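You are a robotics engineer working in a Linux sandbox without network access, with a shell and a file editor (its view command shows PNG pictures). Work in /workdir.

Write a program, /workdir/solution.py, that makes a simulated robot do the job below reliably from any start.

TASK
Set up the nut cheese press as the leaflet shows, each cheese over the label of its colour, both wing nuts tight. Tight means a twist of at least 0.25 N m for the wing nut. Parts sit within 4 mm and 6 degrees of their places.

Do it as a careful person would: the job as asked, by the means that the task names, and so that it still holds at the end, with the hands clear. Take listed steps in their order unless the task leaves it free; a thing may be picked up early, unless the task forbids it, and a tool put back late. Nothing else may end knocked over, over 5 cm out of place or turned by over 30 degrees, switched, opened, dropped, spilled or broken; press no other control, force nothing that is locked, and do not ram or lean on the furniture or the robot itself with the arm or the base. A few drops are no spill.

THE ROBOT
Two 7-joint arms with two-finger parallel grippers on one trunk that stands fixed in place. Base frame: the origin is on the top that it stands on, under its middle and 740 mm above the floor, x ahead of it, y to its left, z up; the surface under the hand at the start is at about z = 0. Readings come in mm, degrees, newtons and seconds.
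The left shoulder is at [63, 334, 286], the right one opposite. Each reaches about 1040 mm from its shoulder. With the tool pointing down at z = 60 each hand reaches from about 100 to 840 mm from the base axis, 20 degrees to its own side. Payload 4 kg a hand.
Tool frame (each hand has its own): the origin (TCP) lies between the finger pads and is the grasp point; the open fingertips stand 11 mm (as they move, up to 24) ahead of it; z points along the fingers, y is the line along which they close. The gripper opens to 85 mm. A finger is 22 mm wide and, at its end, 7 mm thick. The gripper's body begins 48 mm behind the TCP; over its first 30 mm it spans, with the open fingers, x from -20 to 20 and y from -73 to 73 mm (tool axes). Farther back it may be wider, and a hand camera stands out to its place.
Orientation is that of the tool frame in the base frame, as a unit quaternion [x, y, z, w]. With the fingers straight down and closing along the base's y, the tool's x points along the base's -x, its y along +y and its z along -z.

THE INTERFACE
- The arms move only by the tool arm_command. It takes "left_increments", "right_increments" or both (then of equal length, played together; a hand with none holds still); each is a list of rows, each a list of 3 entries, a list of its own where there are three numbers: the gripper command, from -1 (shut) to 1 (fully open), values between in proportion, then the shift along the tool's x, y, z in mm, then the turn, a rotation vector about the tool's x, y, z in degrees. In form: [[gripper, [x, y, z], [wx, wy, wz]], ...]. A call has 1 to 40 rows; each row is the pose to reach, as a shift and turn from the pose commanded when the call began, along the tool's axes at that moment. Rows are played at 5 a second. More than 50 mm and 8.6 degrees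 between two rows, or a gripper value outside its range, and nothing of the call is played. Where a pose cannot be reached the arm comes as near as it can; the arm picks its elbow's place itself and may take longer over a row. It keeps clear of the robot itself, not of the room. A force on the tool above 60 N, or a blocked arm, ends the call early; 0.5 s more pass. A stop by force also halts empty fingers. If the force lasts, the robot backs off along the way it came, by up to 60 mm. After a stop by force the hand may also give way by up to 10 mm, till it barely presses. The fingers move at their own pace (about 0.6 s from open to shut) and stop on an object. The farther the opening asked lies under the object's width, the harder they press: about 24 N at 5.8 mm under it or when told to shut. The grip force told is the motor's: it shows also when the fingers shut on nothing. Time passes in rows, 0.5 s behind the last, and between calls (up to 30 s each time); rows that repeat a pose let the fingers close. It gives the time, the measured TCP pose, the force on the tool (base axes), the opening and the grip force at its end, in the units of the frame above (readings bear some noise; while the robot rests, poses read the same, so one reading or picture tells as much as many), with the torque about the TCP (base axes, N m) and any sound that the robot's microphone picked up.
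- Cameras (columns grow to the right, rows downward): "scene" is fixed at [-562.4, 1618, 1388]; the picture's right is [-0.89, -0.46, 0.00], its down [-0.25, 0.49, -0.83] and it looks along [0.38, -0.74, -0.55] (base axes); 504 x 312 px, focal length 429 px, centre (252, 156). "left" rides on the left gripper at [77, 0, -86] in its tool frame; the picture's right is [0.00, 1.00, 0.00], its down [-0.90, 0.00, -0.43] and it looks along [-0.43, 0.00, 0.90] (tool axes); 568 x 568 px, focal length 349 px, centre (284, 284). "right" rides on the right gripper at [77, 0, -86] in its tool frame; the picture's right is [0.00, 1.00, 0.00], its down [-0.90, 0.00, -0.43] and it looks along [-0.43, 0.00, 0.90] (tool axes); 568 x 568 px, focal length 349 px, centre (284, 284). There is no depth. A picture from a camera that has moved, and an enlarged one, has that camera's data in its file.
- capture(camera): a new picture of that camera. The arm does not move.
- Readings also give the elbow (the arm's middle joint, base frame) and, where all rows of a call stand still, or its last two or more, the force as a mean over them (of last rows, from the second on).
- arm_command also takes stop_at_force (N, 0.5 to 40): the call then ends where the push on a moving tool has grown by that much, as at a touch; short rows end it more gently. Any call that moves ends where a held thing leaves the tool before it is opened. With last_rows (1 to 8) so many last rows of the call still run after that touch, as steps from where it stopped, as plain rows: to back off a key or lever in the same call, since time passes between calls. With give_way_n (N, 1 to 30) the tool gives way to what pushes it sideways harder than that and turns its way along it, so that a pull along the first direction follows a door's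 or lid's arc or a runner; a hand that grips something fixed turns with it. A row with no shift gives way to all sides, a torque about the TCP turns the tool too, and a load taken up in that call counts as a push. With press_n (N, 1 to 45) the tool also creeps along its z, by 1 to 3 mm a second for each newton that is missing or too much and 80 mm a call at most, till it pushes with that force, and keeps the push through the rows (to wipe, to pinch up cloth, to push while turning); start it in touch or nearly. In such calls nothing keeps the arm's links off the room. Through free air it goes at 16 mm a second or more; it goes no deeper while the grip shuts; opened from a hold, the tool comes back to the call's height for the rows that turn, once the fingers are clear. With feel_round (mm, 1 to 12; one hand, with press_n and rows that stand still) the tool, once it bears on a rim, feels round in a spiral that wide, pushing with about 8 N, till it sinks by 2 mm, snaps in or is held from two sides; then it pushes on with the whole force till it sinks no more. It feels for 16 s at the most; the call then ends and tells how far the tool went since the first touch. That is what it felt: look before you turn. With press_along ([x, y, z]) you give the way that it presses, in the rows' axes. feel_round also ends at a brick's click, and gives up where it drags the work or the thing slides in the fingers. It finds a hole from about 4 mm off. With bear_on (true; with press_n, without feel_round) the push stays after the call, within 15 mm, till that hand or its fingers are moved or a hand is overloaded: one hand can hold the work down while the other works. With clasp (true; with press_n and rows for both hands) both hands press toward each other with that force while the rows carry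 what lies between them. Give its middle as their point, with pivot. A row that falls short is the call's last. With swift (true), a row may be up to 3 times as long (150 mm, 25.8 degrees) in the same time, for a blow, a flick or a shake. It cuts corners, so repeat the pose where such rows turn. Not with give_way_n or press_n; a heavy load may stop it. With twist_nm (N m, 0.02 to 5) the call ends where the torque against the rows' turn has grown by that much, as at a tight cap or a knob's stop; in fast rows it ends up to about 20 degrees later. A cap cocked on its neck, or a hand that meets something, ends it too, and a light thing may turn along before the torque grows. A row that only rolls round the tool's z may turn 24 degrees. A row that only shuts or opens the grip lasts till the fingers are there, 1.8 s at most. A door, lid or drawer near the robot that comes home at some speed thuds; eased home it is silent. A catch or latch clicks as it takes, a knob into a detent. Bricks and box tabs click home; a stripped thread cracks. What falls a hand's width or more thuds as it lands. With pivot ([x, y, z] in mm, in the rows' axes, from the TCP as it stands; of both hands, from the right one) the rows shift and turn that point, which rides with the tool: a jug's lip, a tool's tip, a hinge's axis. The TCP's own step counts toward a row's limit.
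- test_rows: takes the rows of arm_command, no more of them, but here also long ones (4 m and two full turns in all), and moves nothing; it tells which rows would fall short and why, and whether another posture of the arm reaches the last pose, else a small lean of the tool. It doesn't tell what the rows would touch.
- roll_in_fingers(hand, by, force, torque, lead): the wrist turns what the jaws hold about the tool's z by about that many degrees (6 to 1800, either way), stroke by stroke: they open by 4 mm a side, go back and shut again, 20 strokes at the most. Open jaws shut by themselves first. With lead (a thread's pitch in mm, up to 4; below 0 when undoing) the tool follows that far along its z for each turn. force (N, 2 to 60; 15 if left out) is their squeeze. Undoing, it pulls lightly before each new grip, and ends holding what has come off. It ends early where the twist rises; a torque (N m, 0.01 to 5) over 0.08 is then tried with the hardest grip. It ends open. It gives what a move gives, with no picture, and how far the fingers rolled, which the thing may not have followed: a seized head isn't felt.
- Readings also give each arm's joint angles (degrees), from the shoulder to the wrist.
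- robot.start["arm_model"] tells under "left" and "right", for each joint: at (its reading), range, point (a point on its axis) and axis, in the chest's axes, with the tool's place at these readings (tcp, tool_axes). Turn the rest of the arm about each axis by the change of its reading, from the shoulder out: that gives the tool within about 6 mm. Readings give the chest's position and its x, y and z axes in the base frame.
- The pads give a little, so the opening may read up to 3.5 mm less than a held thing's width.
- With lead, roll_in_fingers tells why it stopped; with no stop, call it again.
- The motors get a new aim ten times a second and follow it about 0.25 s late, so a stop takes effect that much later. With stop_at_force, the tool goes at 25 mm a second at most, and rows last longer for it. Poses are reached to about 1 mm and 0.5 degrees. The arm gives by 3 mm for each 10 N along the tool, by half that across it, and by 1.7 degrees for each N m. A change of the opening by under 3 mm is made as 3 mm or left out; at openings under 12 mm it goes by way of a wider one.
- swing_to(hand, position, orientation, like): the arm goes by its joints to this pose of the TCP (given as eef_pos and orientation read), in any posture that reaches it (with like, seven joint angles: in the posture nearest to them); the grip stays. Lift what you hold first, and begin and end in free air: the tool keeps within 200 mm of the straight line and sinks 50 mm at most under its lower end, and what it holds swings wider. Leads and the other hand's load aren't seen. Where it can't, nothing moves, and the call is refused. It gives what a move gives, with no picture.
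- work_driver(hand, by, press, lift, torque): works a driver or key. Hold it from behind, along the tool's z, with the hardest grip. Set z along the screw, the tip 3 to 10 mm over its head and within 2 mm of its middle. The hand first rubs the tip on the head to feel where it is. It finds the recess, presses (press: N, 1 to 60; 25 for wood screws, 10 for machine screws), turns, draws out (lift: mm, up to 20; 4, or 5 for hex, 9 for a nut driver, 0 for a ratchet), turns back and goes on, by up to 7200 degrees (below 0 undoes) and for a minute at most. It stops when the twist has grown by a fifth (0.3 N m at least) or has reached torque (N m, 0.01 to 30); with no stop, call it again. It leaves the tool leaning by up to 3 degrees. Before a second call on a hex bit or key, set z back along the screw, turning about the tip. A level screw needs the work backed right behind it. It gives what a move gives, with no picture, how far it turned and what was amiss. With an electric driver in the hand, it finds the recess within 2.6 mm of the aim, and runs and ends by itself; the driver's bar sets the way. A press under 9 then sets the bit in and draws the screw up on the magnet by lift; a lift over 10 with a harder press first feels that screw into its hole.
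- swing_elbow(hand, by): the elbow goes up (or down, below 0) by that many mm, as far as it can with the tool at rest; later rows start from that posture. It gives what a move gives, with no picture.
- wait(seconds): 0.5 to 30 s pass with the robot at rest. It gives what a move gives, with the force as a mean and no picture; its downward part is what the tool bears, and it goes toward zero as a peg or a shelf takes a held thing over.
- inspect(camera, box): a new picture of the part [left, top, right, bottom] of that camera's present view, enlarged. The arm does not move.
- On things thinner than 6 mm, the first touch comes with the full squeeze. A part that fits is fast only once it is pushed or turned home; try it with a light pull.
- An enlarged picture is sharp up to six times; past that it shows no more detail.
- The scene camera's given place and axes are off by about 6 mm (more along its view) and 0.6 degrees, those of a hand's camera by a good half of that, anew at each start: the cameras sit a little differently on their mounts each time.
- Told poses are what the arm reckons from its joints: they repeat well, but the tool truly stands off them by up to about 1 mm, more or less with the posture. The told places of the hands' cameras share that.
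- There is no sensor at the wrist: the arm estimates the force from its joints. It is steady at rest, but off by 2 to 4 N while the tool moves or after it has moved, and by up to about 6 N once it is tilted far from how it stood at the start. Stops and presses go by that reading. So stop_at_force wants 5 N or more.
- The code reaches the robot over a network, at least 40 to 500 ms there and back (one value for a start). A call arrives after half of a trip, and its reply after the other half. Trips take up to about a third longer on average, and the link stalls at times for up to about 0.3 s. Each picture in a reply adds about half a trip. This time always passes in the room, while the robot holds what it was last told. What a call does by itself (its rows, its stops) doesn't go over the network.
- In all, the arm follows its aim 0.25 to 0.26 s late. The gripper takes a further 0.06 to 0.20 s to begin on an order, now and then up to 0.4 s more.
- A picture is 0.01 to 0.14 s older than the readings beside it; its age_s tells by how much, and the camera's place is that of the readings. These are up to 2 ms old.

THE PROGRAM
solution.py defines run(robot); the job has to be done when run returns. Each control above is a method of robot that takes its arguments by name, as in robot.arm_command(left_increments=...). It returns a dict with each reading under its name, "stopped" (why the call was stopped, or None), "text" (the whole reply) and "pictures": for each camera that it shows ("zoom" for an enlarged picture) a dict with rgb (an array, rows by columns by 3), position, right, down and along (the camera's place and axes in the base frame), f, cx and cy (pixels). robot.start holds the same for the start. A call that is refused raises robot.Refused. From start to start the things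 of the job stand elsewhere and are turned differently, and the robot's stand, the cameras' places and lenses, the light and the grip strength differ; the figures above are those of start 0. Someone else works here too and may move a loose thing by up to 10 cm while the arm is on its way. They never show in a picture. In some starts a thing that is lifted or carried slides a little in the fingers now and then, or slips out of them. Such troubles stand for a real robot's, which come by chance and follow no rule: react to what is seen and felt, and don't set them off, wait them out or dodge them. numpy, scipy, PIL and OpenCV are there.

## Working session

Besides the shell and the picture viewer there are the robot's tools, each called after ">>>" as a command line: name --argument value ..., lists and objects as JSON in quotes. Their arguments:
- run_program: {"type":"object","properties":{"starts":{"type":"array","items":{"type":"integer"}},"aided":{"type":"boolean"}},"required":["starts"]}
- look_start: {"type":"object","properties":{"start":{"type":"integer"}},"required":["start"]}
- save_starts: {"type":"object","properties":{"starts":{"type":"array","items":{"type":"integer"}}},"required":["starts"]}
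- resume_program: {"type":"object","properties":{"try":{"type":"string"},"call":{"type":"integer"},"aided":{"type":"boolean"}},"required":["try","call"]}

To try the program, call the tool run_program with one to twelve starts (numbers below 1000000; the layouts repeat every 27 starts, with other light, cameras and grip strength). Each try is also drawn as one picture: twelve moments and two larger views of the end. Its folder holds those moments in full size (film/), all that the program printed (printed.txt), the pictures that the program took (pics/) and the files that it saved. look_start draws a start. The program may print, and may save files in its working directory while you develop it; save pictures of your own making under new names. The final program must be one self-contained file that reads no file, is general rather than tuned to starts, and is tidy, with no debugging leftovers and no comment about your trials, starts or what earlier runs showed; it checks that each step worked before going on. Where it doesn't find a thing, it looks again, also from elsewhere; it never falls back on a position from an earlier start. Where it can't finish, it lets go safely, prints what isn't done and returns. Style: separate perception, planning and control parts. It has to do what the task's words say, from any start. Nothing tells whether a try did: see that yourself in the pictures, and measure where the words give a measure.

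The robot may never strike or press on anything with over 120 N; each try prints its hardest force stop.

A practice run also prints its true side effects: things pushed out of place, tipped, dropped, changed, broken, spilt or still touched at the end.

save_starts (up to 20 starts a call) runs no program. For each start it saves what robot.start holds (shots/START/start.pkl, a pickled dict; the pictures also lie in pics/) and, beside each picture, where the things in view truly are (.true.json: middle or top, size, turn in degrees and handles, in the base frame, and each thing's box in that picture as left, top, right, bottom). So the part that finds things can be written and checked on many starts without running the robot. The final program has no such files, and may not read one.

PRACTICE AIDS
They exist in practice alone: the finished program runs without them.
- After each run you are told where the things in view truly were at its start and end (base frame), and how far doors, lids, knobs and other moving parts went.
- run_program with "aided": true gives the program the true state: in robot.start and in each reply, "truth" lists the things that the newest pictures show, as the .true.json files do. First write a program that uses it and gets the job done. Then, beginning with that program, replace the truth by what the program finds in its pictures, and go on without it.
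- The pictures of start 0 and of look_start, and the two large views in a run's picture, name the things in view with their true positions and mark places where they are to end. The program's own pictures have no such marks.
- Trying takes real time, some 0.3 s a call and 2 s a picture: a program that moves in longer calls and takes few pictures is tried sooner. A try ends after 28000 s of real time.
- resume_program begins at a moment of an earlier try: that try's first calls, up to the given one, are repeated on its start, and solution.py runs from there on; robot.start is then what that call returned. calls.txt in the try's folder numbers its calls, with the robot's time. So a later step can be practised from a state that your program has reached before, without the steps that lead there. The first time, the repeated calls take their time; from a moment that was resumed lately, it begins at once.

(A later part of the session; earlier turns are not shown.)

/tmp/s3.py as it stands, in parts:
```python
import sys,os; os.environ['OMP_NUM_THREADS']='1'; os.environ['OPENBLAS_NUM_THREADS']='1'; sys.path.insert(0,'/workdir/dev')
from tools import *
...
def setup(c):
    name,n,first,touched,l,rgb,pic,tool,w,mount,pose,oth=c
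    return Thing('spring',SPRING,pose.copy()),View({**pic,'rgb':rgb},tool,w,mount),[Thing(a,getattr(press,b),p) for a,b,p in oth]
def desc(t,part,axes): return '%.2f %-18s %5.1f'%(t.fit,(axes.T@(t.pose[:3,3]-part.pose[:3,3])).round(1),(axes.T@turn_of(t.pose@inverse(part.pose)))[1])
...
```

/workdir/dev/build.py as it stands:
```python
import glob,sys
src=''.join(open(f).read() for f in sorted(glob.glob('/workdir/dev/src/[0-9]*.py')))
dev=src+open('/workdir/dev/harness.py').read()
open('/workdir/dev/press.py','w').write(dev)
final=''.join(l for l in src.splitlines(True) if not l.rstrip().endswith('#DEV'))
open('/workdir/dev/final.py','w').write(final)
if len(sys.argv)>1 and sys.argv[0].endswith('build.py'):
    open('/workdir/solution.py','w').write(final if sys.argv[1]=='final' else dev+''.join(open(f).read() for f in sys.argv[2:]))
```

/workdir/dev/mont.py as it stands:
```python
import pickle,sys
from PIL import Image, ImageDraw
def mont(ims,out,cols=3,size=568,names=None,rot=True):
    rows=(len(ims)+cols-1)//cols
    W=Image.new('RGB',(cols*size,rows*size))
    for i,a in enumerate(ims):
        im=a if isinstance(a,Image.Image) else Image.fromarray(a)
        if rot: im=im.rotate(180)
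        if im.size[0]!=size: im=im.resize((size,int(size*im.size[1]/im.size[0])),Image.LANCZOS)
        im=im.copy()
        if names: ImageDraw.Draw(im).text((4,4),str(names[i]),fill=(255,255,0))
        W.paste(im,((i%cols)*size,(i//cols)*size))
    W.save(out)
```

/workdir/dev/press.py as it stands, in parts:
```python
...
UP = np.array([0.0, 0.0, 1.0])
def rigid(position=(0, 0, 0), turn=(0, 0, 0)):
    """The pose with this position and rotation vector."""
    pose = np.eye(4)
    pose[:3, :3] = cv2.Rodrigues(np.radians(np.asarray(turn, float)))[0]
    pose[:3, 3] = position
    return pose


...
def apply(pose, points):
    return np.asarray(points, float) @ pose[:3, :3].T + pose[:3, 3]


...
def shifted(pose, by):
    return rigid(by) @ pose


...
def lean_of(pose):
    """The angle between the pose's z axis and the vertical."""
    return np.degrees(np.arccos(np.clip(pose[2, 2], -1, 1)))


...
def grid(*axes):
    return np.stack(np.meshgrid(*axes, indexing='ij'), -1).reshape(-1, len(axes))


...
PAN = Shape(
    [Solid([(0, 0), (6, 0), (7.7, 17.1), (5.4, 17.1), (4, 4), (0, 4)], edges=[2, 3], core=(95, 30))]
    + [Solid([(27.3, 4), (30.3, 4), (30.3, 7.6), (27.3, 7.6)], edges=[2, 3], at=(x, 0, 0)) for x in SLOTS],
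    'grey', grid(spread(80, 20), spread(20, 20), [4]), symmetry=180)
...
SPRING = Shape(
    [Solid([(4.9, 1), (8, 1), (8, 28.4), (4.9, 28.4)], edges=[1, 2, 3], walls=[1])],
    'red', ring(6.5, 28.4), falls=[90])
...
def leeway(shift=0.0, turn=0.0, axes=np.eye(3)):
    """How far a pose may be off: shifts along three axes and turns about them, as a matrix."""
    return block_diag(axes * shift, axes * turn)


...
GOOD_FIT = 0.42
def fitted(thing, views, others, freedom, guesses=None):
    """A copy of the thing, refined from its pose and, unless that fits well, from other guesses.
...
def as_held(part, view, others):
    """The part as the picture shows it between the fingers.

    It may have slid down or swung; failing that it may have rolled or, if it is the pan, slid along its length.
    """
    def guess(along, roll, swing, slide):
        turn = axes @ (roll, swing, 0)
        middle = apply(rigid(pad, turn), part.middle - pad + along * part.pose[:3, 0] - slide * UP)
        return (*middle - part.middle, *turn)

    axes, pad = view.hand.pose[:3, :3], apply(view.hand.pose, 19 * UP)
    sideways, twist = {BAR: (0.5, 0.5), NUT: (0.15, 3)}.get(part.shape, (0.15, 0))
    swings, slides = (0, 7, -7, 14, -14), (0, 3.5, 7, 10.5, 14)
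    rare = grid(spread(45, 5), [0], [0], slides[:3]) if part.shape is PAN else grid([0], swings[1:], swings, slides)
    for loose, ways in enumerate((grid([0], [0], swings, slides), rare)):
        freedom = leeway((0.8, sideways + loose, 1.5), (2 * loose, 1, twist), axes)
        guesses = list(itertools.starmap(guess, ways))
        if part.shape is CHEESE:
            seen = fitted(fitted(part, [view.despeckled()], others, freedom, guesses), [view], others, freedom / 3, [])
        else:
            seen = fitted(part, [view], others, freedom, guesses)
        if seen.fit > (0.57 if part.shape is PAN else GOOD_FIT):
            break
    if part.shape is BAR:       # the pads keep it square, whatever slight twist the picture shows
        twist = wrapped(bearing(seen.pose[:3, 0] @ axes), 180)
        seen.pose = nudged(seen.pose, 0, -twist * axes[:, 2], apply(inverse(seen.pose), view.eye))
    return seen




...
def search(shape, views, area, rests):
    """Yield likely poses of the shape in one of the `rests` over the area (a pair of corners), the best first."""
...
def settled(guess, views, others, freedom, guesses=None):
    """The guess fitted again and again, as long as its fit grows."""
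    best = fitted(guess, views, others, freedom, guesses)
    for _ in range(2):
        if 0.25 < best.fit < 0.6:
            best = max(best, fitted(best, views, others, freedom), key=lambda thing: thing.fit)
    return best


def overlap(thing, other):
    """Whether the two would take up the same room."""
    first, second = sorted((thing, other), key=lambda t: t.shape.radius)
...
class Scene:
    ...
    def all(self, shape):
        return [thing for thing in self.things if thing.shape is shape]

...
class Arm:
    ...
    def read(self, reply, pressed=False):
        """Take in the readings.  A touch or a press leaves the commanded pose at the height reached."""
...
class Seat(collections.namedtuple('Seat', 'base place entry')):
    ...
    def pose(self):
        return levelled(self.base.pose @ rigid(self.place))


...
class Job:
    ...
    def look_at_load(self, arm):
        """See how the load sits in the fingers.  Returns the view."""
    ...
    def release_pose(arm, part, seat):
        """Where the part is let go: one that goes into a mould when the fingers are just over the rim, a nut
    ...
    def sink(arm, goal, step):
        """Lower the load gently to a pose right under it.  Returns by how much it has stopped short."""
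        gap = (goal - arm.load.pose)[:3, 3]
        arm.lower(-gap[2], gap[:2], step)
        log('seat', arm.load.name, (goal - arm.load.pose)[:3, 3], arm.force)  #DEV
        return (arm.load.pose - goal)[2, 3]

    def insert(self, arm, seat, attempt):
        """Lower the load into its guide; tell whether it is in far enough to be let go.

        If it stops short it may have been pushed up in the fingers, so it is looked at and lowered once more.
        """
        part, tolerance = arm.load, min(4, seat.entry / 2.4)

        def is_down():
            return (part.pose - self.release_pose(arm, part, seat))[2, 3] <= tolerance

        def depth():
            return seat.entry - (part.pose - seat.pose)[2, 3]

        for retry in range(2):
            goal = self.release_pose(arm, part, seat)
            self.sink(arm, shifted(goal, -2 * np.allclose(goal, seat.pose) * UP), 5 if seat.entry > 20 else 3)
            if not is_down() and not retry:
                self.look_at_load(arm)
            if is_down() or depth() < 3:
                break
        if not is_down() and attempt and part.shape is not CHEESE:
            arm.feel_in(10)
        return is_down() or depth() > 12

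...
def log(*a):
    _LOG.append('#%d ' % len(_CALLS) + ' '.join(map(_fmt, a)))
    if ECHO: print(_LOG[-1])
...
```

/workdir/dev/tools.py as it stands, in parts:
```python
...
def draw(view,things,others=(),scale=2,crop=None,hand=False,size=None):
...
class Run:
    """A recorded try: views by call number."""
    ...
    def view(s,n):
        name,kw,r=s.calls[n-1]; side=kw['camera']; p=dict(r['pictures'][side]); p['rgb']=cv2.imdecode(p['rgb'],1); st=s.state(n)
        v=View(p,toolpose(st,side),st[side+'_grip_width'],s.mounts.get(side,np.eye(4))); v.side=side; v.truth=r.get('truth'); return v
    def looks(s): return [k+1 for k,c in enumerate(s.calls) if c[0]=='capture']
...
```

```bash
cd /workdir; cat > /tmp/s4.py <<'E'
import sys; sys.path.insert(0,'/tmp')
from s3 import *
def job(c):
    part,v,others=setup(c); axes,pad=v.hand.pose[:3,:3],apply(v.hand.pose,19*UP)
    def guess(swing,slide):
        turn=axes@(0,swing,0); mid=apply(rigid(pad,turn),part.middle-pad-slide*UP); return (*mid-part.middle,*turn)
    G=list(itertools.starmap(guess,grid((0,7,-7,14,-14),(0,3.5,7,10.5,14))))
    out=[]
    for fx,fs in ((0.2,0.4),):
        fr=leeway((fx,.15,1.5),(0,fs,0),axes)
        out.append(desc(fitted(part,[v],others,fr,G[:5]),part,axes))
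        out.append(desc(fitted(part,[v],others,fr,G),part,axes))
    fr=leeway((0.8,.15,1.5),(0,1,0),axes)
    out.append(desc(fitted(part,[v],others,fr,G),part,axes))
    return '%s:%d %d%d | '%(c[0],c[1],c[2],c[3])+' | '.join(out)
if __name__=='__main__':
    from multiprocessing import Pool
    with Pool(os.cpu_count()) as p:
        for r in p.imap(job,cases): print(r)
E
time python /tmp/s4.py
```

```text
037_start100:191 10 | 0.54 [0.1 0.4 0.2]        0.1 | 0.54 [0.1 0.4 0.2]        0.1 | 0.55 [ 0.6  0.4 -0.3]     0.5
037_start100:203 10 | 0.59 [0.1 0.4 1.3]        0.1 | 0.59 [0.1 0.4 1.3]        0.1 | 0.59 [0.5 0.4 0.8]        0.2
037_start101:209 10 | 0.59 [-0.1 -0.3  0.7]    -0.3 | 0.59 [-0.1 -0.3  0.7]    -0.3 | 0.60 [-0.3 -0.3  0.7]    -0.9
037_start101:221 10 | 0.59 [-0.2 -0.1  0.9]    -0.3 | 0.59 [-0.2 -0.1  0.9]    -0.3 | 0.61 [-0.8 -0.1  1.4]    -0.8
037_start102:203 10 | 0.64 [ 0.   0.4 -0.5]     0.1 | 0.64 [ 0.   0.4 -0.5]     0.1 | 0.64 [ 0.3  0.4 -0.7]     0.3
037_start102:216 10 | 0.50 [-0.1  0.4 -0.8]    -0.2 | 0.50 [-0.1  0.4 -0.8]    -0.2 | 0.51 [-0.8  0.3 -0.3]    -0.9
037_start103:206 10 | 0.23 [-0.2  0.4 -0.5]     0.0 | 0.33 [-1.4  0.5 -0.8]    -6.9 | 0.32 [-1.3  0.4 -0.8]    -7.0
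037_start103:208 00 | 0.55 [-0.1  0.  -0.3]    -0.2 | 0.55 [-0.1  0.  -0.3]    -0.2 | 0.56 [ 0.   0.  -0.8]    -1.4
037_start103:220 10 | 0.33 [-0.1  0.4  0.6]    -0.1 | 0.33 [-0.1  0.4  0.6]    -0.1 | 0.33 [-0.4  0.5  0.7]    -0.9
037_start104:206 10 | 0.59 [-0.2  0.1  0.5]    -0.3 | 0.59 [-0.2  0.1  0.5]    -0.3 | 0.63 [-0.9  0.1  0.9]    -1.4
037_start104:218 10 | 0.57 [-0.2 -0.1 -0.1]    -0.2 | 0.57 [-0.2 -0.1 -0.1]    -0.2 | 0.60 [-0.9 -0.1  0.7]    -0.4
037_start105:252 10 | 0.43 [-0.  -0.1  0.3]     0.2 | 0.43 [-0.  -0.1  0.3]     0.2 | 0.44 [-0.2 -0.1  0.7]     0.6
037_start105:270 10 | 0.47 [-0.  -0.1  0.5]     0.3 | 0.47 [-0.  -0.1  0.5]     0.3 | 0.48 [-0.  -0.1  0.8]     1.0
037_start105:285 10 | 0.57 [-0.  -0.3  0.4]    -0.2 | 0.57 [-0.  -0.3  0.4]    -0.2 | 0.57 [-0.1 -0.3  0.3]    -0.5
037_start105:300 10 | 0.60 [-0.1 -0.5  0.9]    -0.3 | 0.60 [-0.1 -0.5  0.9]    -0.3 | 0.63 [-0.4 -0.5  1. ]    -0.9
037_start105:313 10 | 0.57 [-1.7 -0.   2.9]    -0.3 | 0.57 [-1.7 -0.   2.9]    -0.3 | 0.60 [-2.9 -0.1  4.2]    -0.7
037_start105:317 01 | 0.52 [-0.9 -0.3  1.7]    -0.2 | 0.52 [-0.9 -0.3  1.7]    -0.2 | 0.52 [-0.9 -0.3  1. ]    -1.4
037_start106:192 10 | 0.51 [-0.1  0.5  0.1]    -0.2 | 0.51 [-0.1  0.5  0.1]    -0.2 | 0.53 [-0.7  0.4  0.6]    -0.7
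037_start106:205 10 | 0.44 [-0.1  0.5 -1.4]    -0.1 | 0.47 [-1.9  0.6  0.1]    -6.9 | 0.52 [-2.5  0.5  2.3]    -1.5
037_start107:361 10 | 0.48 [-0.2  0.3  0.2]    -0.2 | 0.48 [-0.2  0.3  0.2]    -0.2 | 0.53 [-1.1  0.4  1.1]    -0.6
037_start107:373 10 | 0.41 [-0.1  0.2  0.4]    -0.1 | 0.50 [-1.9  0.3  2.2]    -6.9 | 0.52 [-1.5  0.3  2.5]    -0.1
037_start107:377 01 | 0.43 [-0.  -0.1  0.8]    -0.0 | 0.58 [-2.  -0.2 -0.3]    -7.0 | 0.59 [-1.6 -0.2 -0.8]    -7.2
037_start108:194 10 | 0.54 [ 0.  -0.5 -0.2]    -0.1 | 0.54 [ 0.  -0.5 -0.2]    -0.1 | 0.53 [ 0.3 -0.4 -0.8]    -1.0
037_start108:207 10 | 0.62 [-0.1 -0.1 -0. ]    -0.0 | 0.62 [-0.1 -0.1 -0. ]    -0.0 | 0.63 [-0.3 -0.1  0.3]     0.2
037_start109:191 10 | 0.59 [-0.  0.  0.]       -0.0 | 0.59 [-0.  0.  0.]       -0.0 | 0.59 [-0.1  0.   0.2]     0.0
037_start109:204 10 | 0.58 [-0.1 -0.2 -0.3]    -0.1 | 0.58 [-0.1 -0.2 -0.3]    -0.1 | 0.59 [-0.5 -0.2  0.2]     0.0
037_start110:192 10 | 0.52 [-0.1  0.2  1.2]    -0.3 | 0.52 [-0.1  0.2  1.2]    -0.3 | 0.54 [-0.2  0.2  0.9]    -1.2
037_start110:204 10 | 0.59 [ 0.1 -0.3  1.3]     0.0 | 0.59 [ 0.1 -0.3  1.3]     0.0 | 0.59 [ 0.4 -0.3  0.8]    -0.1
037_start111:212 10 | 0.54 [-0.2 -0.1 -0.4]    -0.3 | 0.54 [-0.2 -0.1 -0.4]    -0.3 | 0.60 [-1.  -0.1  0.1]    -1.5
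037_start111:224 10 | 0.62 [-0.1 -0.2  0.2]    -0.2 | 0.62 [-0.1 -0.2  0.2]    -0.2 | 0.62 [-0.1 -0.2  0. ]    -1.0
039_start112:190 10 | 0.54 [ 0.1 -0.3  1.1]     0.1 | 0.54 [ 0.1 -0.3  1.1]     0.1 | 0.56 [ 0.5 -0.3  0.7]     0.5
039_start112:204 10 | 0.47 [-0.2 -0.3  0.2]    -0.2 | 0.50 [-2.8 -0.2 -2.5]   -13.7 | 0.54 [-1.4 -0.3  1.6]    -0.3
039_start113:199 10 | 0.62 [-0.1 -0.3  0.4]    -0.3 | 0.62 [-0.1 -0.3  0.4]    -0.3 | 0.63 [-0.4 -0.3  0.5]    -0.7
039_start113:212 10 | 0.45 [-0.3 -0.  -1.1]    -0.2 | 0.53 [-1.5 -0.  -0.1]    -6.9 | 0.55 [-1.5 -0.1  1.1]    -0.2
039_start114:208 10 | 0.66 [ 0.  -0.1 -0.4]     0.1 | 0.66 [ 0.  -0.1 -0.4]     0.1 | 0.66 [-0.  -0.1 -0.4]     0.2
039_start114:220 10 | 0.62 [-0.  -0.3  0.6]    -0.1 | 0.62 [-0.  -0.3  0.6]    -0.1 | 0.62 [-0.  -0.3  0.7]     0.2
039_start115:259 10 | 0.59 [-0.   0.1  0.4]     0.0 | 0.59 [-0.   0.1  0.4]     0.0 | 0.59 [-0.2  0.1  0.7]     0.3
039_start115:271 10 | 0.59 [ 0.  -0.6 -0.1]    -0.1 | 0.59 [ 0.  -0.6 -0.1]    -0.1 | 0.59 [ 0.1 -0.6 -0.4]    -0.3
039_start116:201 10 | 0.60 [ 0.1 -0.2 -0.3]     0.1 | 0.60 [ 0.1 -0.2 -0.3]     0.1 | 0.60 [ 0.5 -0.1 -0.6]     0.9
039_start116:213 10 | 0.64 [-0.1  0.1  0.2]    -0.2 | 0.64 [-0.1  0.1  0.2]    -0.2 | 0.65 [-0.5  0.1  0.6]    -0.5
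039_start117:205 10 | 0.54 [-0.1  0.4  0.9]    -0.1 | 0.54 [-0.1  0.4  0.9]    -0.1 | 0.55 [-0.4  0.4  1.3]    -0.3
039_start117:217 10 | 0.42 [-0.2  0.1  0. ]    -0.2 | 0.58 [-1.3  0.  -1. ]    -6.7 | 0.58 [-1.1  0.  -1. ]    -6.0
039_start117:219 00 | 0.58 [ 0.1 -0.1 -0.2]     0.2 | 0.58 [ 0.1 -0.1 -0.2]     0.2 | 0.56 [ 0.2 -0.1 -0.1]     1.3
039_start118:244 10 | 0.51 [0.  0.5 0.8]       -0.1 | 0.51 [0.  0.5 0.8]       -0.1 | 0.50 [0.4 0.5 0.1]       -0.5
039_start118:256 10 | 0.51 [0.  0.5 0.1]       -0.1 | 0.51 [0.  0.5 0.1]       -0.1 | 0.51 [ 0.2  0.5 -0.3]    -0.4
039_start119:215 10 | 0.55 [-0.2  0.4  0.7]    -0.3 | 0.55 [-0.2  0.4  0.7]    -0.3 | 0.57 [-1.   0.4  1.7]    -1.7
039_start119:227 10 | 0.62 [-0.1  0.3  0.9]    -0.3 | 0.62 [-0.1  0.3  0.9]    -0.3 | 0.65 [-0.7  0.4  1.5]    -1.9
039_start120:210 10 | 0.58 [-0.1 -0.3  0.9]    -0.1 | 0.58 [-0.1 -0.3  0.9]    -0.1 | 0.59 [-0.3 -0.3  1.2]    -0.1
039_start120:222 10 | 0.60 [ 0.  -0.5 -0.1]    -0.1 | 0.60 [ 0.  -0.5 -0.1]    -0.1 | 0.59 [ 0.2 -0.4 -0.3]     0.1
039_start121:192 10 | 0.54 [-0.2  0.3 -0.7]    -0.4 | 0.57 [-1.4  0.4 -2. ]    -6.7 | 0.63 [-1.3  0.3  0.1]    -1.7
039_start121:204 10 | 0.51 [-0.   0.4  1.5]    -0.1 | 0.51 [-0.   0.4  1.5]    -0.1 | 0.52 [-0.   0.4  1.3]    -0.6
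039_start122:204 10 | 0.51 [ 0.1 -0.6 -0. ]     0.1 | 0.51 [ 0.1 -0.6 -0. ]     0.1 | 0.51 [ 0.3 -0.6 -0.2]     0.2
039_start122:217 10 | 0.57 [-0.2 -0.5  0.5]    -0.4 | 0.57 [-0.2 -0.5  0.5]    -0.4 | 0.60 [-0.3 -0.5  0.2]    -2.0
039_start123:215 10 | 0.55 [-0.2  0.1  0.7]    -0.3 | 0.55 [-0.2  0.1  0.7]    -0.3 | 0.61 [-1.1  0.1  1.3]    -1.4
039_start123:227 10 | 0.56 [-0.2 -0.1  0.5]    -0.1 | 0.56 [-0.2 -0.1  0.5]    -0.1 | 0.60 [-0.9 -0.   1.7]    -0.1
041_start124:192 10 | 0.59 [-0.   0.4 -0.1]    -0.1 | 0.59 [-0.   0.4 -0.1]    -0.1 | 0.59 [-0.1  0.4 -0. ]    -0.3
041_start124:205 10 | 0.62 [ 0.   0.5 -0. ]    -0.2 | 0.62 [ 0.   0.5 -0. ]    -0.2 | 0.63 [ 0.3  0.4 -0.6]    -0.6
041_start125:195 10 | 0.62 [-0.1 -0.2  0.8]    -0.2 | 0.62 [-0.1 -0.2  0.8]    -0.2 | 0.62 [-0.1 -0.3  0.6]    -0.9
041_start125:208 10 | 0.49 [-0.2  0.1 -1.7]    -0.3 | 0.49 [-0.2  0.1 -1.7]    -0.3 | 0.56 [-1.5  0.2  0. ]    -0.5
041_start126:205 10 | 0.59 [-0.1  0.1  0.3]    -0.1 | 0.59 [-0.1  0.1  0.3]    -0.1 | 0.61 [-0.7  0.1  1. ]    -0.0
041_start126:217 10 | 0.50 [-0.   0.2  1.5]    -0.0 | 0.54 [-1.7  0.2  3. ]    -6.8 | 0.60 [-1.   0.3  2.9]    -1.7
041_start126:221 01 | 0.56 [0.1 0.1 0.3]        0.4 | 0.56 [0.1 0.1 0.3]        0.4 | 0.55 [0.5 0.1 0.1]        1.5
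041_start126:223 01 | 0.56 [0.1 0.  0.4]        0.2 | 0.56 [0.1 0.  0.4]        0.2 | 0.55 [0.3 0.  0.3]        0.7
041_start127:200 10 | 0.59 [-0.1  0.  -0.1]    -0.4 | 0.59 [-0.1  0.  -0.1]    -0.4 | 0.59 [-0.3  0.  -0.3]    -1.1
041_start127:212 10 | 0.42 [-0.1  0.5  0.3]    -0.3 | 0.50 [-1.8  0.4  1.9]    -6.8 | 0.55 [-1.   0.5  1.5]    -1.9
041_start128:239 10 | 0.45 [0.  0.3 0.5]        0.0 | 0.45 [0.  0.3 0.5]        0.0 | 0.45 [0.1 0.3 0.4]        0.1
041_start128:254 10 | 0.48 [-0.2  0.4 -0.2]    -0.2 | 0.48 [-0.2  0.4 -0.2]    -0.2 | 0.50 [-0.9  0.4  0.6]    -0.4
041_start128:258 01 | 0.33 [-0.  -0.2  1.6]    -0.1 | 0.49 [-3.1 -0.3 -1.7]   -13.8 | 0.49 [-2.6 -0.3 -0.7]    -9.0
041_start128:269 10 | 0.58 [-0.1 -0.3  0.7]    -0.4 | 0.58 [-0.1 -0.3  0.7]    -0.4 | 0.59 [-0.3 -0.3  0.5]    -1.2
041_start129:198 10 | 0.47 [ 0.  -0.3 -0.3]     0.2 | 0.47 [ 0.  -0.3 -0.3]     0.2 | 0.50 [-1.1 -0.4 -0.9]    -5.0
041_start129:200 00 | 0.55 [ 0.1 -0.1 -0.3]     0.3 | 0.55 [ 0.1 -0.1 -0.3]     0.3 | 0.60 [ 1.  -0.2 -0.5]     1.7
041_start129:212 10 | 0.50 [ 0.  -0.5  1.9]     0.1 | 0.50 [ 0.  -0.5  1.9]     0.1 | 0.50 [ 0.1 -0.5  1.9]     0.2
041_start129:216 01 | 0.49 [-0.2 -0.3  0.8]    -0.3 | 0.53 [-3.5 -0.2 -2.3]   -14.2 | 0.57 [-1.2 -0.4  1.3]    -1.5
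041_start129:219 01 | 0.60 [-0.3 -0.  -1.3]    -0.4 | 0.60 [-0.3 -0.  -1.3]    -0.4 | 0.64 [-1.2 -0.  -0.5]    -1.0
041_start129:223 01 | 0.39 [-0.2  0.1  3.9]    -0.0 | 0.52 [-1.8 -0.   2.3]    -7.1 | 0.57 [-1.6 -0.   1.9]    -8.0
041_start130:195 10 | 0.48 [0.  0.5 0.8]       -0.1 | 0.48 [0.  0.5 0.8]       -0.1 | 0.48 [0.4 0.5 0.3]       -0.4
041_start130:207 10 | 0.60 [-0.1  0.2  0.9]    -0.3 | 0.60 [-0.1  0.2  0.9]    -0.3 | 0.61 [-0.   0.2  0.6]    -1.1
041_start131:213 10 | 0.62 [-0.2  0.  -0.8]    -0.1 | 0.62 [-0.2  0.  -0.8]    -0.1 | 0.65 [-0.8  0.   0.2]     0.0
041_start131:225 10 | 0.51 [-0.1  0.2 -0.4]    -0.0 | 0.51 [-0.1  0.2 -0.4]    -0.0 | 0.52 [-0.6  0.2  0.5]     0.1
041_start132:212 10 | 0.60 [ 0.1 -0.1  1. ]     0.1 | 0.60 [ 0.1 -0.1  1. ]     0.1 | 0.60 [ 0.3 -0.2  0.8]     0.4
041_start132:224 10 | 0.60 [-0.2  0.3  0.5]    -0.3 | 0.60 [-0.2  0.3  0.5]    -0.3 | 0.61 [-0.6  0.3  1.1]    -0.6
041_start133:197 10 | 0.49 [-0.  -0.3  0.9]    -0.1 | 0.52 [-2.8 -0.2 -0.4]   -14.0 | 0.53 [-0.7 -0.3  2.9]    -1.3
041_start133:201 01 | 0.39 [ 0.   0.2 -1. ]     0.1 | 0.39 [ 0.   0.2 -1. ]     0.1 | 0.42 [-4.6  0.1 -2.1]   -16.2
041_start133:211 10 | 0.53 [-0.2 -0.1  0. ]    -0.1 | 0.53 [-0.2 -0.1  0. ]    -0.1 | 0.59 [-1.1 -0.2  1.1]     0.1
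041_start134:195 10 | 0.62 [-0.2  0.5 -0.4]    -0.4 | 0.62 [-0.2  0.5 -0.4]    -0.4 | 0.68 [-0.8  0.5 -0. ]    -1.4
041_start134:207 10 | 0.52 [-0.1  0.5  0.9]    -0.1 | 0.52 [-0.1  0.5  0.9]    -0.1 | 0.55 [-0.8  0.5  2.2]     0.1
042_start135:196 10 | 0.58 [-0.2 -0.1  1.2]    -0.3 | 0.58 [-0.2 -0.1  1.2]    -0.3 | 0.60 [-0.6 -0.1  1.7]    -0.4
042_start135:200 01 | 0.44 [-0.  0. -1.]       -0.0 | 0.59 [-1.9  0.1 -2.2]    -7.3 | 0.62 [-2.5  0.1 -1.8]    -7.9
042_start135:210 10 | 0.48 [-0.2 -0.2  0.9]    -0.2 | 0.48 [-0.2 -0.2  0.9]    -0.2 | 0.54 [-4.4 -0.3  5.4]   -12.2
042_start135:212 00 | 0.55 [ 0.   0.1 -0.5]     0.2 | 0.55 [ 0.   0.1 -0.5]     0.2 | 0.56 [-0.1  0.1 -0.1]     0.7
042_start135:216 01 | 0.31 [ 0.1 -0.   2.5]    -0.1 | 0.41 [-4.  -0.  -1.4]   -14.1 | 0.41 [-3.1 -0.  -1.8]   -13.3
042_start136:213 10 | 0.57 [-0.   0.7  1.1]    -0.0 | 0.57 [-0.   0.7  1.1]    -0.0 | 0.57 [-0.2  0.7  1.3]    -0.1
042_start136:225 10 | 0.54 [0.1 0.6 1.9]        0.1 | 0.54 [0.1 0.6 1.9]        0.1 | 0.54 [0.2 0.6 1.9]        0.4
042_start137:192 10 | 0.53 [-0.1 -0.1 -0.5]    -0.0 | 0.53 [-0.1 -0.1 -0.5]    -0.0 | 0.55 [-0.9 -0.1  0.3]    -0.0
042_start137:205 10 | 0.58 [-0.1 -0.2  1.3]    -0.1 | 0.58 [-0.1 -0.2  1.3]    -0.1 | 0.57 [-0.3 -0.2  1.6]     0.5
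042_start138:202 10 | 0.62 [-0.   0.5  0. ]    -0.1 | 0.62 [-0.   0.5  0. ]    -0.1 | 0.63 [-0.1  0.5  0. ]    -0.3
042_start138:214 10 | 0.53 [0.  0.5 1.5]        0.0 | 0.53 [0.  0.5 1.5]        0.0 | 0.52 [0.2 0.5 1.3]        0.1
042_start139:235 10 | 0.58 [ 0.1 -0.3  0.7]     0.1 | 0.58 [ 0.1 -0.3  0.7]     0.1 | 0.58 [ 0.1 -0.3  0.8]     0.9
042_start139:248 10 | 0.63 [-0.1 -0.1 -0.2]    -0.3 | 0.63 [-0.1 -0.1 -0.2]    -0.3 | 0.64 [-0.5 -0.1  0.1]    -1.0
042_start140:203 10 | 0.55 [-0.2  0.  -0.3]    -0.2 | 0.55 [-0.2  0.  -0.3]    -0.2 | 0.58 [-0.9  0.1  0.4]    -0.6
042_start140:215 10 | 0.49 [-0.1  0.3 -0.2]    -0.1 | 0.49 [-0.1  0.3 -0.2]    -0.1 | 0.50 [-0.3  0.3  0.2]    -0.1
042_start141:207 10 | 0.66 [-0.   0.2 -1.1]     0.1 | 0.66 [-0.   0.2 -1.1]     0.1 | 0.66 [-0.2  0.2 -0.8]     0.3
042_start141:219 10 | 0.61 [-0.1  0.3 -1.3]    -0.1 | 0.61 [-0.1  0.3 -1.3]    -0.1 | 0.63 [-0.5  0.3 -0.9]    -0.4
042_start142:193 10 | 0.57 [-0.   0.   1.2]    -0.0 | 0.57 [-0.   0.   1.2]    -0.0 | 0.57 [-0.3  0.   1.5]     0.1
042_start142:206 10 | 0.49 [-0.1 -0.2 -0.6]    -0.2 | 0.49 [-0.1 -0.2 -0.6]    -0.2 | 0.54 [-1.9 -0.4  1.3]    -0.8
042_start143:201 10 | 0.56 [ 0.   0.4 -1.2]     0.1 | 0.56 [ 0.   0.4 -1.2]     0.1 | 0.56 [-0.   0.4 -1. ]     0.3
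042_start143:213 10 | 0.56 [-0.2 -0.3 -0.1]    -0.2 | 0.56 [-0.2 -0.3 -0.1]    -0.2 | 0.58 [-0.8 -0.3  0.8]    -0.4
042_start144:211 10 | 0.58 [-0.  -0.3  0.7]    -0.2 | 0.58 [-0.  -0.3  0.7]    -0.2 | 0.60 [ 0.2 -0.3  0.1]    -0.9
042_start144:223 10 | 0.47 [0.1 0.3 1.4]        0.1 | 0.51 [-1.4  0.3 -0.1]    -7.0 | 0.55 [-1.   0.3  2.1]    -4.9
042_start144:225 00 | 0.62 [ 0.1  0.  -0.9]     0.1 | 0.62 [ 0.1  0.  -0.9]     0.1 | 0.57 [ 0.6  0.1 -1.8]     0.4
042_start145:205 10 | 0.52 [-0.1  0.  -1.1]    -0.0 | 0.54 [-2.  0.  1.]       -7.0 | 0.56 [-1.2  0.   0.7]     0.1
042_start145:217 10 | 0.54 [-0.2  0.  -1.7]    -0.1 | 0.58 [-1.3 -0.  -0.7]    -7.0 | 0.61 [-1.4  0.   0.4]     0.0
042_start146:194 10 | 0.51 [ 0.  -0.6 -0.1]    -0.1 | 0.51 [ 0.  -0.6 -0.1]    -0.1 | 0.54 [ 0.3 -0.6 -0.7]    -0.6
042_start146:206 10 | 0.48 [-0.2  0.2  1. ]    -0.4 | 0.55 [-1.9  0.2  0.1]    -6.9 | 0.54 [-1.3  0.2  1.4]    -1.9
real	1m42.659s
user	3m20.214s
sys	0m0.352s
```

```bash
cd /workdir; cat > /tmp/sp2.py <<'E'
import glob,re
for d in sorted(glob.glob('runs/02[45]*')+glob.glob('runs/03[5-9]*')+glob.glob('runs/04*')):
    try: L=open(d+'/log.txt').read().split('\n')
    except: continue
    seq=[];name=''
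    for l in L+['=====']:
        if '=====' in l:
            s=' '.join(seq)
            if re.search(r'S\S* h',s) and name not in('bar','nut','spring'): print(d[5:],name, s)
            seq=[]; name=l.split()[-1]
        if ' seat ' in l:
            a=re.findall(r'\[([^\]]*)\]',l); seq.append('S%.0f'%(float(a[0].split()[2])))
        elif ' held ' in l and '[' in l and ' r t=' not in l and ' l t=' not in l:
            a=re.findall(r'\[([^\]]*)\]',l); t=[float(x) for x in a[1].split()]; seq.append('h%.0f/%.0f'%((t[0]**2+t[1]**2)**.5,float(a[0].split()[2])))
        elif ' check ' in l: seq.append('c'+l.split('[')[0].split()[-1])
        elif 'feel_round' in l: seq.append('FEEL')
        elif 'MISHAP' in l: seq.append('M')
E
python /tmp/sp2.py | cut -c1-200
```

```text
024_start57 pan h0/-0 M c0.09 h0/-1 S-8 h0/0 h0/0 S-7 h0/-0 FEEL h0/-0 S-8 h0/0 FEEL h0/-1 S-7 h0/0 FEEL M c0.09 M c0.09 h1/2 S-5 h0/0 h0/0 S-5 h0/-1 FEEL h0/-0 M c0.22 M c0.28 M c0.27 M c0.21 M c0.22
024_start58 pan h1/0 S-4 h1/0 h0/0 S-2 c0.76
025_start5 pan M c0.23 h0/1 S-4 h0/1 c0.75
037_start103 pan h0/-0 S-4 h1/-0 h0/-0 S-2 c0.79
037_start108 pan h0/-0 S-5 h0/2 c0.71
039_start114 pan h0/-0 S-4 h0/1 c0.76
039_start114 plate h1/0 S-4 h2/0 h0/0 S-1 c0.72
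039_start116 pan h0/0 S-4 h1/0 h0/-0 S-2 c0.77
039_start118 pan h2/3 S-7 h0/-0 h0/-0 S-8 h0/-0 FEEL h0/-0 M c0.24 h1/-1 S-4 c0.72
039_start119 pan h0/3 S-4 h0/2 c0.75
039_start123 pan h0/-0 S-4 h0/2 c0.72
041_start128 pan h0/0 h0/2 S-4 h0/1 c0.78
042_start138 pan h0/0 h0/-0 S-4 h1/-1 h0/1 S-4 h1/-0 FEEL c0.75
042_start143 pan h0/-0 h0/1 S-6 h0/-0 h0/-0 S-4 h1/0 FEEL c0.74
042_start144 plate h0/-1 S-5 h0/-0 h1/0 S-3 c0.76
```

```bash
cd /workdir; python - <<'E'
import sys; sys.path.insert(0,'/workdir/dev'); from ed import *
sub(3,"""    It may have slid down or swung; failing that it may have rolled or, if it is the pan, slid along its length.
    \"\"\"""","""    It may have slid down or swung; failing that it may have rolled or, if it is the pan, slid along its length.
    A spring misleads: a coil can pass for its rim, and the ends of its wire make it look nearer or farther.
    \"\"\"""")
sub(3,"""        if seen.fit > (0.57 if part.shape is PAN else GOOD_FIT):
            break
""","""        if part.shape is SPRING:
            unswung = fitted(part, [view], others, freedom, [guess(*way) for way in ways if not way[2]])
            seen = unswung if unswung.fit > seen.fit - 0.1 else seen
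        if seen.fit > (0.57 if part.shape is PAN else GOOD_FIT):
            break
    if part.shape is SPRING:
        ray = seen.middle - view.eye
        seen.pose = shifted(seen.pose, 0.6 * ray * ((part.middle - seen.middle) @ axes[:, 0]) / (ray @ axes[:, 0]))
""")
sub(7,"""        If it stops short it may have been pushed up in the fingers, so it is looked at and lowered once more.
""","""        If it stops short it may have been pushed up or aside in the fingers, so it is looked at and, if it still
        stands straight, lowered once more.
""")
sub(7,"""        for retry in range(2):
            goal = self.release_pose(arm, part, seat)
            self.sink(arm, shifted(goal, -2 * np.allclose(goal, seat.pose) * UP), 5 if seat.entry > 20 else 3)
            if not is_down() and not retry:
                self.look_at_load(arm)
""","""        for _ in range(2):
            goal = self.release_pose(arm, part, seat)
            self.sink(arm, shifted(goal, -2 * np.allclose(goal, seat.pose) * UP), 5 if seat.entry > 20 else 3)
            if not is_down():
                self.look_at_load(arm)
                if lean_of(part.pose) > 10 or part.fit < GOOD_FIT:
                    return False
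""")
E
python dev/build.py dev; cat > /tmp/s5.py <<'E'
import sys; sys.path.insert(0,'/tmp')
from s3 import *
def job(c):
    part,v,others=setup(c); axes=v.hand.pose[:3,:3]
    return '%s:%d %d%d | '%(c[0],c[1],c[2],c[3])+desc(as_held(part,v,others),part,axes)
if __name__=='__main__':
    from multiprocessing import Pool
    with Pool(os.cpu_count()) as p:
        for r in p.imap(job,cases): print(r)
E
python /tmp/s5.py | awk '{printf "%s%s", $0, (NR%2?"     ":"\n")}'
```

```text
037_start100:191 10 | 0.55 [0.3 0.4 0.1]        0.5     037_start100:203 10 | 0.59 [0.2 0.4 1.2]        0.2
037_start101:209 10 | 0.60 [-0.2 -0.3  0.7]    -0.9     037_start101:221 10 | 0.61 [-0.5 -0.1  0.9]    -0.8
037_start102:203 10 | 0.64 [ 0.2  0.4 -0.6]     0.3     037_start102:216 10 | 0.51 [-0.5  0.3 -0.8]    -0.9
037_start103:206 10 | 0.52 [-1.2  0.9  0.4]    -2.4     037_start103:208 00 | 0.56 [-0.2  0.  -0.5]    -1.4
037_start103:220 10 | 0.60 [-0.7  1.6  0.7]    -1.8     037_start104:206 10 | 0.63 [-0.6  0.1  0.4]    -1.4
037_start104:218 10 | 0.60 [-0.4 -0.1  0.1]    -0.4     037_start105:252 10 | 0.44 [-0.1 -0.1  0.5]     0.6
037_start105:270 10 | 0.48 [ 0.  -0.1  0.7]     1.0     037_start105:285 10 | 0.57 [-0.1 -0.3  0.4]    -0.5
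037_start105:300 10 | 0.63 [-0.3 -0.5  0.9]    -0.9     037_start105:313 10 | 0.60 [-1.3 -0.1  1.9]    -0.7
037_start105:317 01 | 0.52 [-0.6 -0.3  0.5]    -1.4     037_start106:192 10 | 0.53 [-0.4  0.5  0.2]    -0.7
037_start106:205 10 | 0.52 [-1.2  0.6  0.6]    -1.5     037_start107:361 10 | 0.53 [-0.5  0.4  0.3]    -0.6
037_start107:373 10 | 0.52 [-0.6  0.3  1.3]    -0.1     037_start107:377 01 | 0.59 [-1.7 -0.2 -0.7]    -7.2
037_start108:194 10 | 0.53 [-0.  -0.4 -0.4]    -1.0     037_start108:207 10 | 0.63 [-0.1 -0.1  0.1]     0.2
037_start109:191 10 | 0.59 [-0.1  0.   0.1]     0.0     037_start109:204 10 | 0.59 [-0.2 -0.2 -0.2]     0.0
037_start110:192 10 | 0.54 [-0.3  0.2  1. ]    -1.2     037_start110:204 10 | 0.59 [ 0.2 -0.3  1.1]    -0.1
037_start111:212 10 | 0.60 [-0.6 -0.1 -0.5]    -1.5     037_start111:224 10 | 0.62 [-0.2 -0.2  0.2]    -1.0
039_start112:190 10 | 0.56 [ 0.3 -0.3  1.1]     0.5     039_start112:204 10 | 0.54 [-0.6 -0.3  0.6]    -0.3
039_start113:199 10 | 0.63 [-0.2 -0.3  0.4]    -0.7     039_start113:212 10 | 0.55 [-0.6 -0.  -0.1]    -0.2
039_start114:208 10 | 0.66 [ 0.  -0.1 -0.4]     0.2     039_start114:220 10 | 0.62 [ 0.  -0.3  0.6]     0.2
039_start115:259 10 | 0.59 [-0.   0.1  0.5]     0.3     039_start115:271 10 | 0.59 [-0.  -0.6 -0.2]    -0.3
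039_start116:201 10 | 0.60 [ 0.3 -0.1 -0.3]     0.9     039_start116:213 10 | 0.65 [-0.3  0.1  0.3]    -0.5
039_start117:205 10 | 0.55 [-0.2  0.4  1. ]    -0.3     039_start117:217 10 | 0.50 [-0.9  0.1  0.1]    -1.4
039_start117:219 00 | 0.56 [ 0.3 -0.1 -0.2]     1.3     039_start118:244 10 | 0.50 [0.1 0.5 0.5]       -0.5
039_start118:256 10 | 0.51 [ 0.   0.6 -0.1]    -0.4     039_start119:215 10 | 0.57 [-0.6  0.4  1.3]    -1.7
039_start119:227 10 | 0.65 [-0.5  0.4  1.4]    -1.9     039_start120:210 10 | 0.59 [-0.1 -0.3  1. ]    -0.1
039_start120:222 10 | 0.59 [ 0.1 -0.4 -0.1]     0.1     039_start121:192 10 | 0.63 [-0.8  0.4 -0.7]    -1.7
039_start121:204 10 | 0.52 [-0.1  0.4  1.4]    -0.6     039_start122:204 10 | 0.51 [ 0.1 -0.6 -0. ]     0.2
039_start122:217 10 | 0.60 [-0.4 -0.5  0.4]    -2.0     039_start123:215 10 | 0.61 [-0.7  0.1  0.6]    -1.4
039_start123:227 10 | 0.60 [-0.4 -0.   1. ]    -0.1     041_start124:192 10 | 0.59 [-0.1  0.4 -0.1]    -0.3
041_start124:205 10 | 0.63 [ 0.   0.4 -0.2]    -0.6     041_start125:195 10 | 0.62 [-0.2 -0.3  0.7]    -0.9
041_start125:208 10 | 0.56 [-0.7  0.2 -1.1]    -0.5     041_start126:205 10 | 0.61 [-0.3  0.1  0.5]    -0.0
041_start126:217 10 | 0.60 [-0.6  0.2  2.4]    -1.7     041_start126:221 01 | 0.55 [0.4 0.1 0.2]        1.5
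041_start126:223 01 | 0.55 [0.2 0.  0.4]        0.7     041_start127:200 10 | 0.59 [-0.3  0.  -0.3]    -1.1
041_start127:212 10 | 0.55 [-0.7  0.5  1.1]    -1.9     041_start128:239 10 | 0.45 [0.1 0.3 0.5]        0.1
041_start128:254 10 | 0.50 [-0.4  0.4 -0. ]    -0.4     041_start128:258 01 | 0.49 [-2.4 -0.3 -1. ]    -9.0
041_start128:269 10 | 0.59 [-0.3 -0.3  0.5]    -1.2     041_start129:198 10 | 0.48 [ 0.1 -0.3 -0.1]     0.6
041_start129:200 00 | 0.60 [ 0.7 -0.2  0.1]     1.7     041_start129:212 10 | 0.50 [ 0.1 -0.5  1.9]     0.2
041_start129:216 01 | 0.57 [-0.7 -0.4  0.7]    -1.5     041_start129:219 01 | 0.64 [-0.6 -0.  -1.2]    -1.0
041_start129:223 01 | 0.57 [-1.8 -0.   2.1]    -8.0     041_start130:195 10 | 0.48 [0.1 0.5 0.6]       -0.4
041_start130:207 10 | 0.61 [-0.2  0.2  0.8]    -1.1     041_start131:213 10 | 0.65 [-0.3  0.  -0.5]     0.0
041_start131:225 10 | 0.52 [-0.2  0.2 -0.1]     0.1     041_start132:212 10 | 0.60 [ 0.2 -0.2  1. ]     0.4
041_start132:224 10 | 0.61 [-0.3  0.3  0.6]    -0.6     041_start133:197 10 | 0.53 [-0.5 -0.3  2.6]    -1.3
041_start133:201 01 | 0.39 [-0.1 -0.2 -1.4]    -0.5     041_start133:211 10 | 0.59 [-0.4 -0.2  0.3]     0.1
041_start134:195 10 | 0.68 [-0.5  0.5 -0.4]    -1.4     041_start134:207 10 | 0.55 [-0.3  0.5  1.5]     0.1
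042_start135:196 10 | 0.60 [-0.3 -0.1  1.3]    -0.4     042_start135:200 01 | 0.62 [-2.2  0.1 -2.2]    -7.9
042_start135:210 10 | 0.52 [-0.4 -0.3  1. ]    -0.4     042_start135:212 00 | 0.56 [ 0.1  0.1 -0.3]     0.7
042_start135:216 01 | 0.39 [-0.5 -3.3  9.5]     0.6     042_start136:213 10 | 0.57 [-0.1  0.7  1.1]    -0.1
042_start136:225 10 | 0.54 [0.1 0.6 2. ]        0.4     042_start137:192 10 | 0.55 [-0.4 -0.1 -0.4]    -0.0
042_start137:205 10 | 0.57 [-0.  -0.2  1.3]     0.5     042_start138:202 10 | 0.63 [-0.1  0.5 -0. ]    -0.3
042_start138:214 10 | 0.52 [0.1 0.5 1.4]        0.1     042_start139:235 10 | 0.58 [ 0.2 -0.3  0.7]     0.9
042_start139:248 10 | 0.64 [-0.4 -0.1 -0.1]    -1.0     042_start140:203 10 | 0.58 [-0.5  0.1 -0.2]    -0.6
042_start140:215 10 | 0.50 [-0.2  0.4 -0. ]    -0.1     042_start141:207 10 | 0.66 [-0.   0.2 -1. ]     0.3
042_start141:219 10 | 0.63 [-0.3  0.3 -1.2]    -0.4     042_start142:193 10 | 0.57 [-0.1  0.   1.3]     0.1
042_start142:206 10 | 0.54 [-0.9 -0.4 -0.2]    -0.8     042_start143:201 10 | 0.56 [ 0.   0.4 -1.1]     0.3
042_start143:213 10 | 0.58 [-0.4 -0.3  0.2]    -0.4     042_start144:211 10 | 0.60 [-0.1 -0.3  0.4]    -0.9
042_start144:223 10 | 0.51 [-0.7  0.2  3.3]    -1.7     042_start144:225 00 | 0.57 [ 0.3  0.1 -1.4]     0.4
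042_start145:205 10 | 0.56 [-0.4  0.  -0.2]     0.1     042_start145:217 10 | 0.61 [-0.6  0.  -0.7]     0.0
042_start146:194 10 | 0.54 [ 0.  -0.6 -0.3]    -0.6     042_start146:206 10 | 0.54 [-0.8  0.2  0.8]    -1.9
```

```bash
cd /workdir; python - <<'E'
import sys; sys.path.insert(0,'/workdir/dev'); from ed import *
sub(7,"""                if lean_of(part.pose) > 10 or part.fit < GOOD_FIT:
                    return False
""","""                if part.shape is SPRING and (lean_of(part.pose) > 10 or part.fit < GOOD_FIT):
                    return False
""")
sub(7,"""        If it stops short it may have been pushed up or aside in the fingers, so it is looked at and, if it still
        stands straight, lowered once more.
""","""        If it stops short it may have been pushed up in the fingers, so it is looked at and lowered once more.
        A spring that has been pushed askew is not on its rod.
""")
E
python dev/build.py dev; grep -v "peak\| find \|[0-9] fallen " runs/042_start135/log.txt | grep "sought\|follow spring" | tail -12 | cut -c1-200; cat > /tmp/s6.py <<'E'
import sys; sys.path.insert(0,'/workdir/dev')
from tools import *
R=Run('042_start135'); L=R.looks(); print(L[-24:])
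sc=R.scene(231); sp=[t for t in sc.all(SPRING) if t not in sc.press][0]; print(sp.middle, sp.pose[:3,2], [ (t.name,t.middle) for t in sc.things])
ims=[]
for n in (225,227,229,231):
    v=R.view(n); ims.append(draw(v,[sp],[],crop=(sp.middle,50),size=500))
cv2.imwrite('/tmp/m.png',np.hstack(ims)[...,::-1])
E
python /tmp/s6.py
```

```text
#191 follow spring 0.73 [495.52 -98.49   0.  ] [-0.32  1.4   0.  ]  0.00
#205 follow spring 0.70 [ 418.15 -269.29    4.  ] [0.15 0.31 0.  ]  0.00
#223 sought spring 0.51 [520.29 111.19   5.22] 84.74 
#227 sought spring 0.54 [518.92 112.28   6.49] 100.04 
#232 sought spring 0.47 [519.21 112.48   8.  ] 90.00 
#237 sought spring 0.54 [519.05 112.11   6.22] 100.40 
#242 sought spring 0.61 [519.69 111.66   4.64] 88.79 
#247 sought spring 0.56 [518.99 112.33   7.55] 99.21 
#252 sought spring 0.55 [518.81 112.28   6.68] 99.69 
#257 sought spring 0.47 [519.19 112.63   8.  ] 90.00 
#262 sought spring 0.55 [518.92 112.22   6.55] 100.29 
[203, 205, 210, 212, 216, 219, 221, 223, 225, 227, 230, 232, 235, 237, 240, 242, 245, 247, 250, 252, 255, 257, 260, 262]Traceback (most recent call last):
  File "/tmp/s6.py", line 4, in <module>
    sc=R.scene(231); sp=[t for t in sc.all(SPRING) if t not in sc.press][0]; print(sp.middle, sp.pose[:3,2], [ (t.name,t.middle) for t in sc.things])
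  File "/workdir/dev/tools.py", line 60, in _scene
    st=s.states[n]; sc=Scene()
       ~~~~~~~~^^^
KeyError: 231
```

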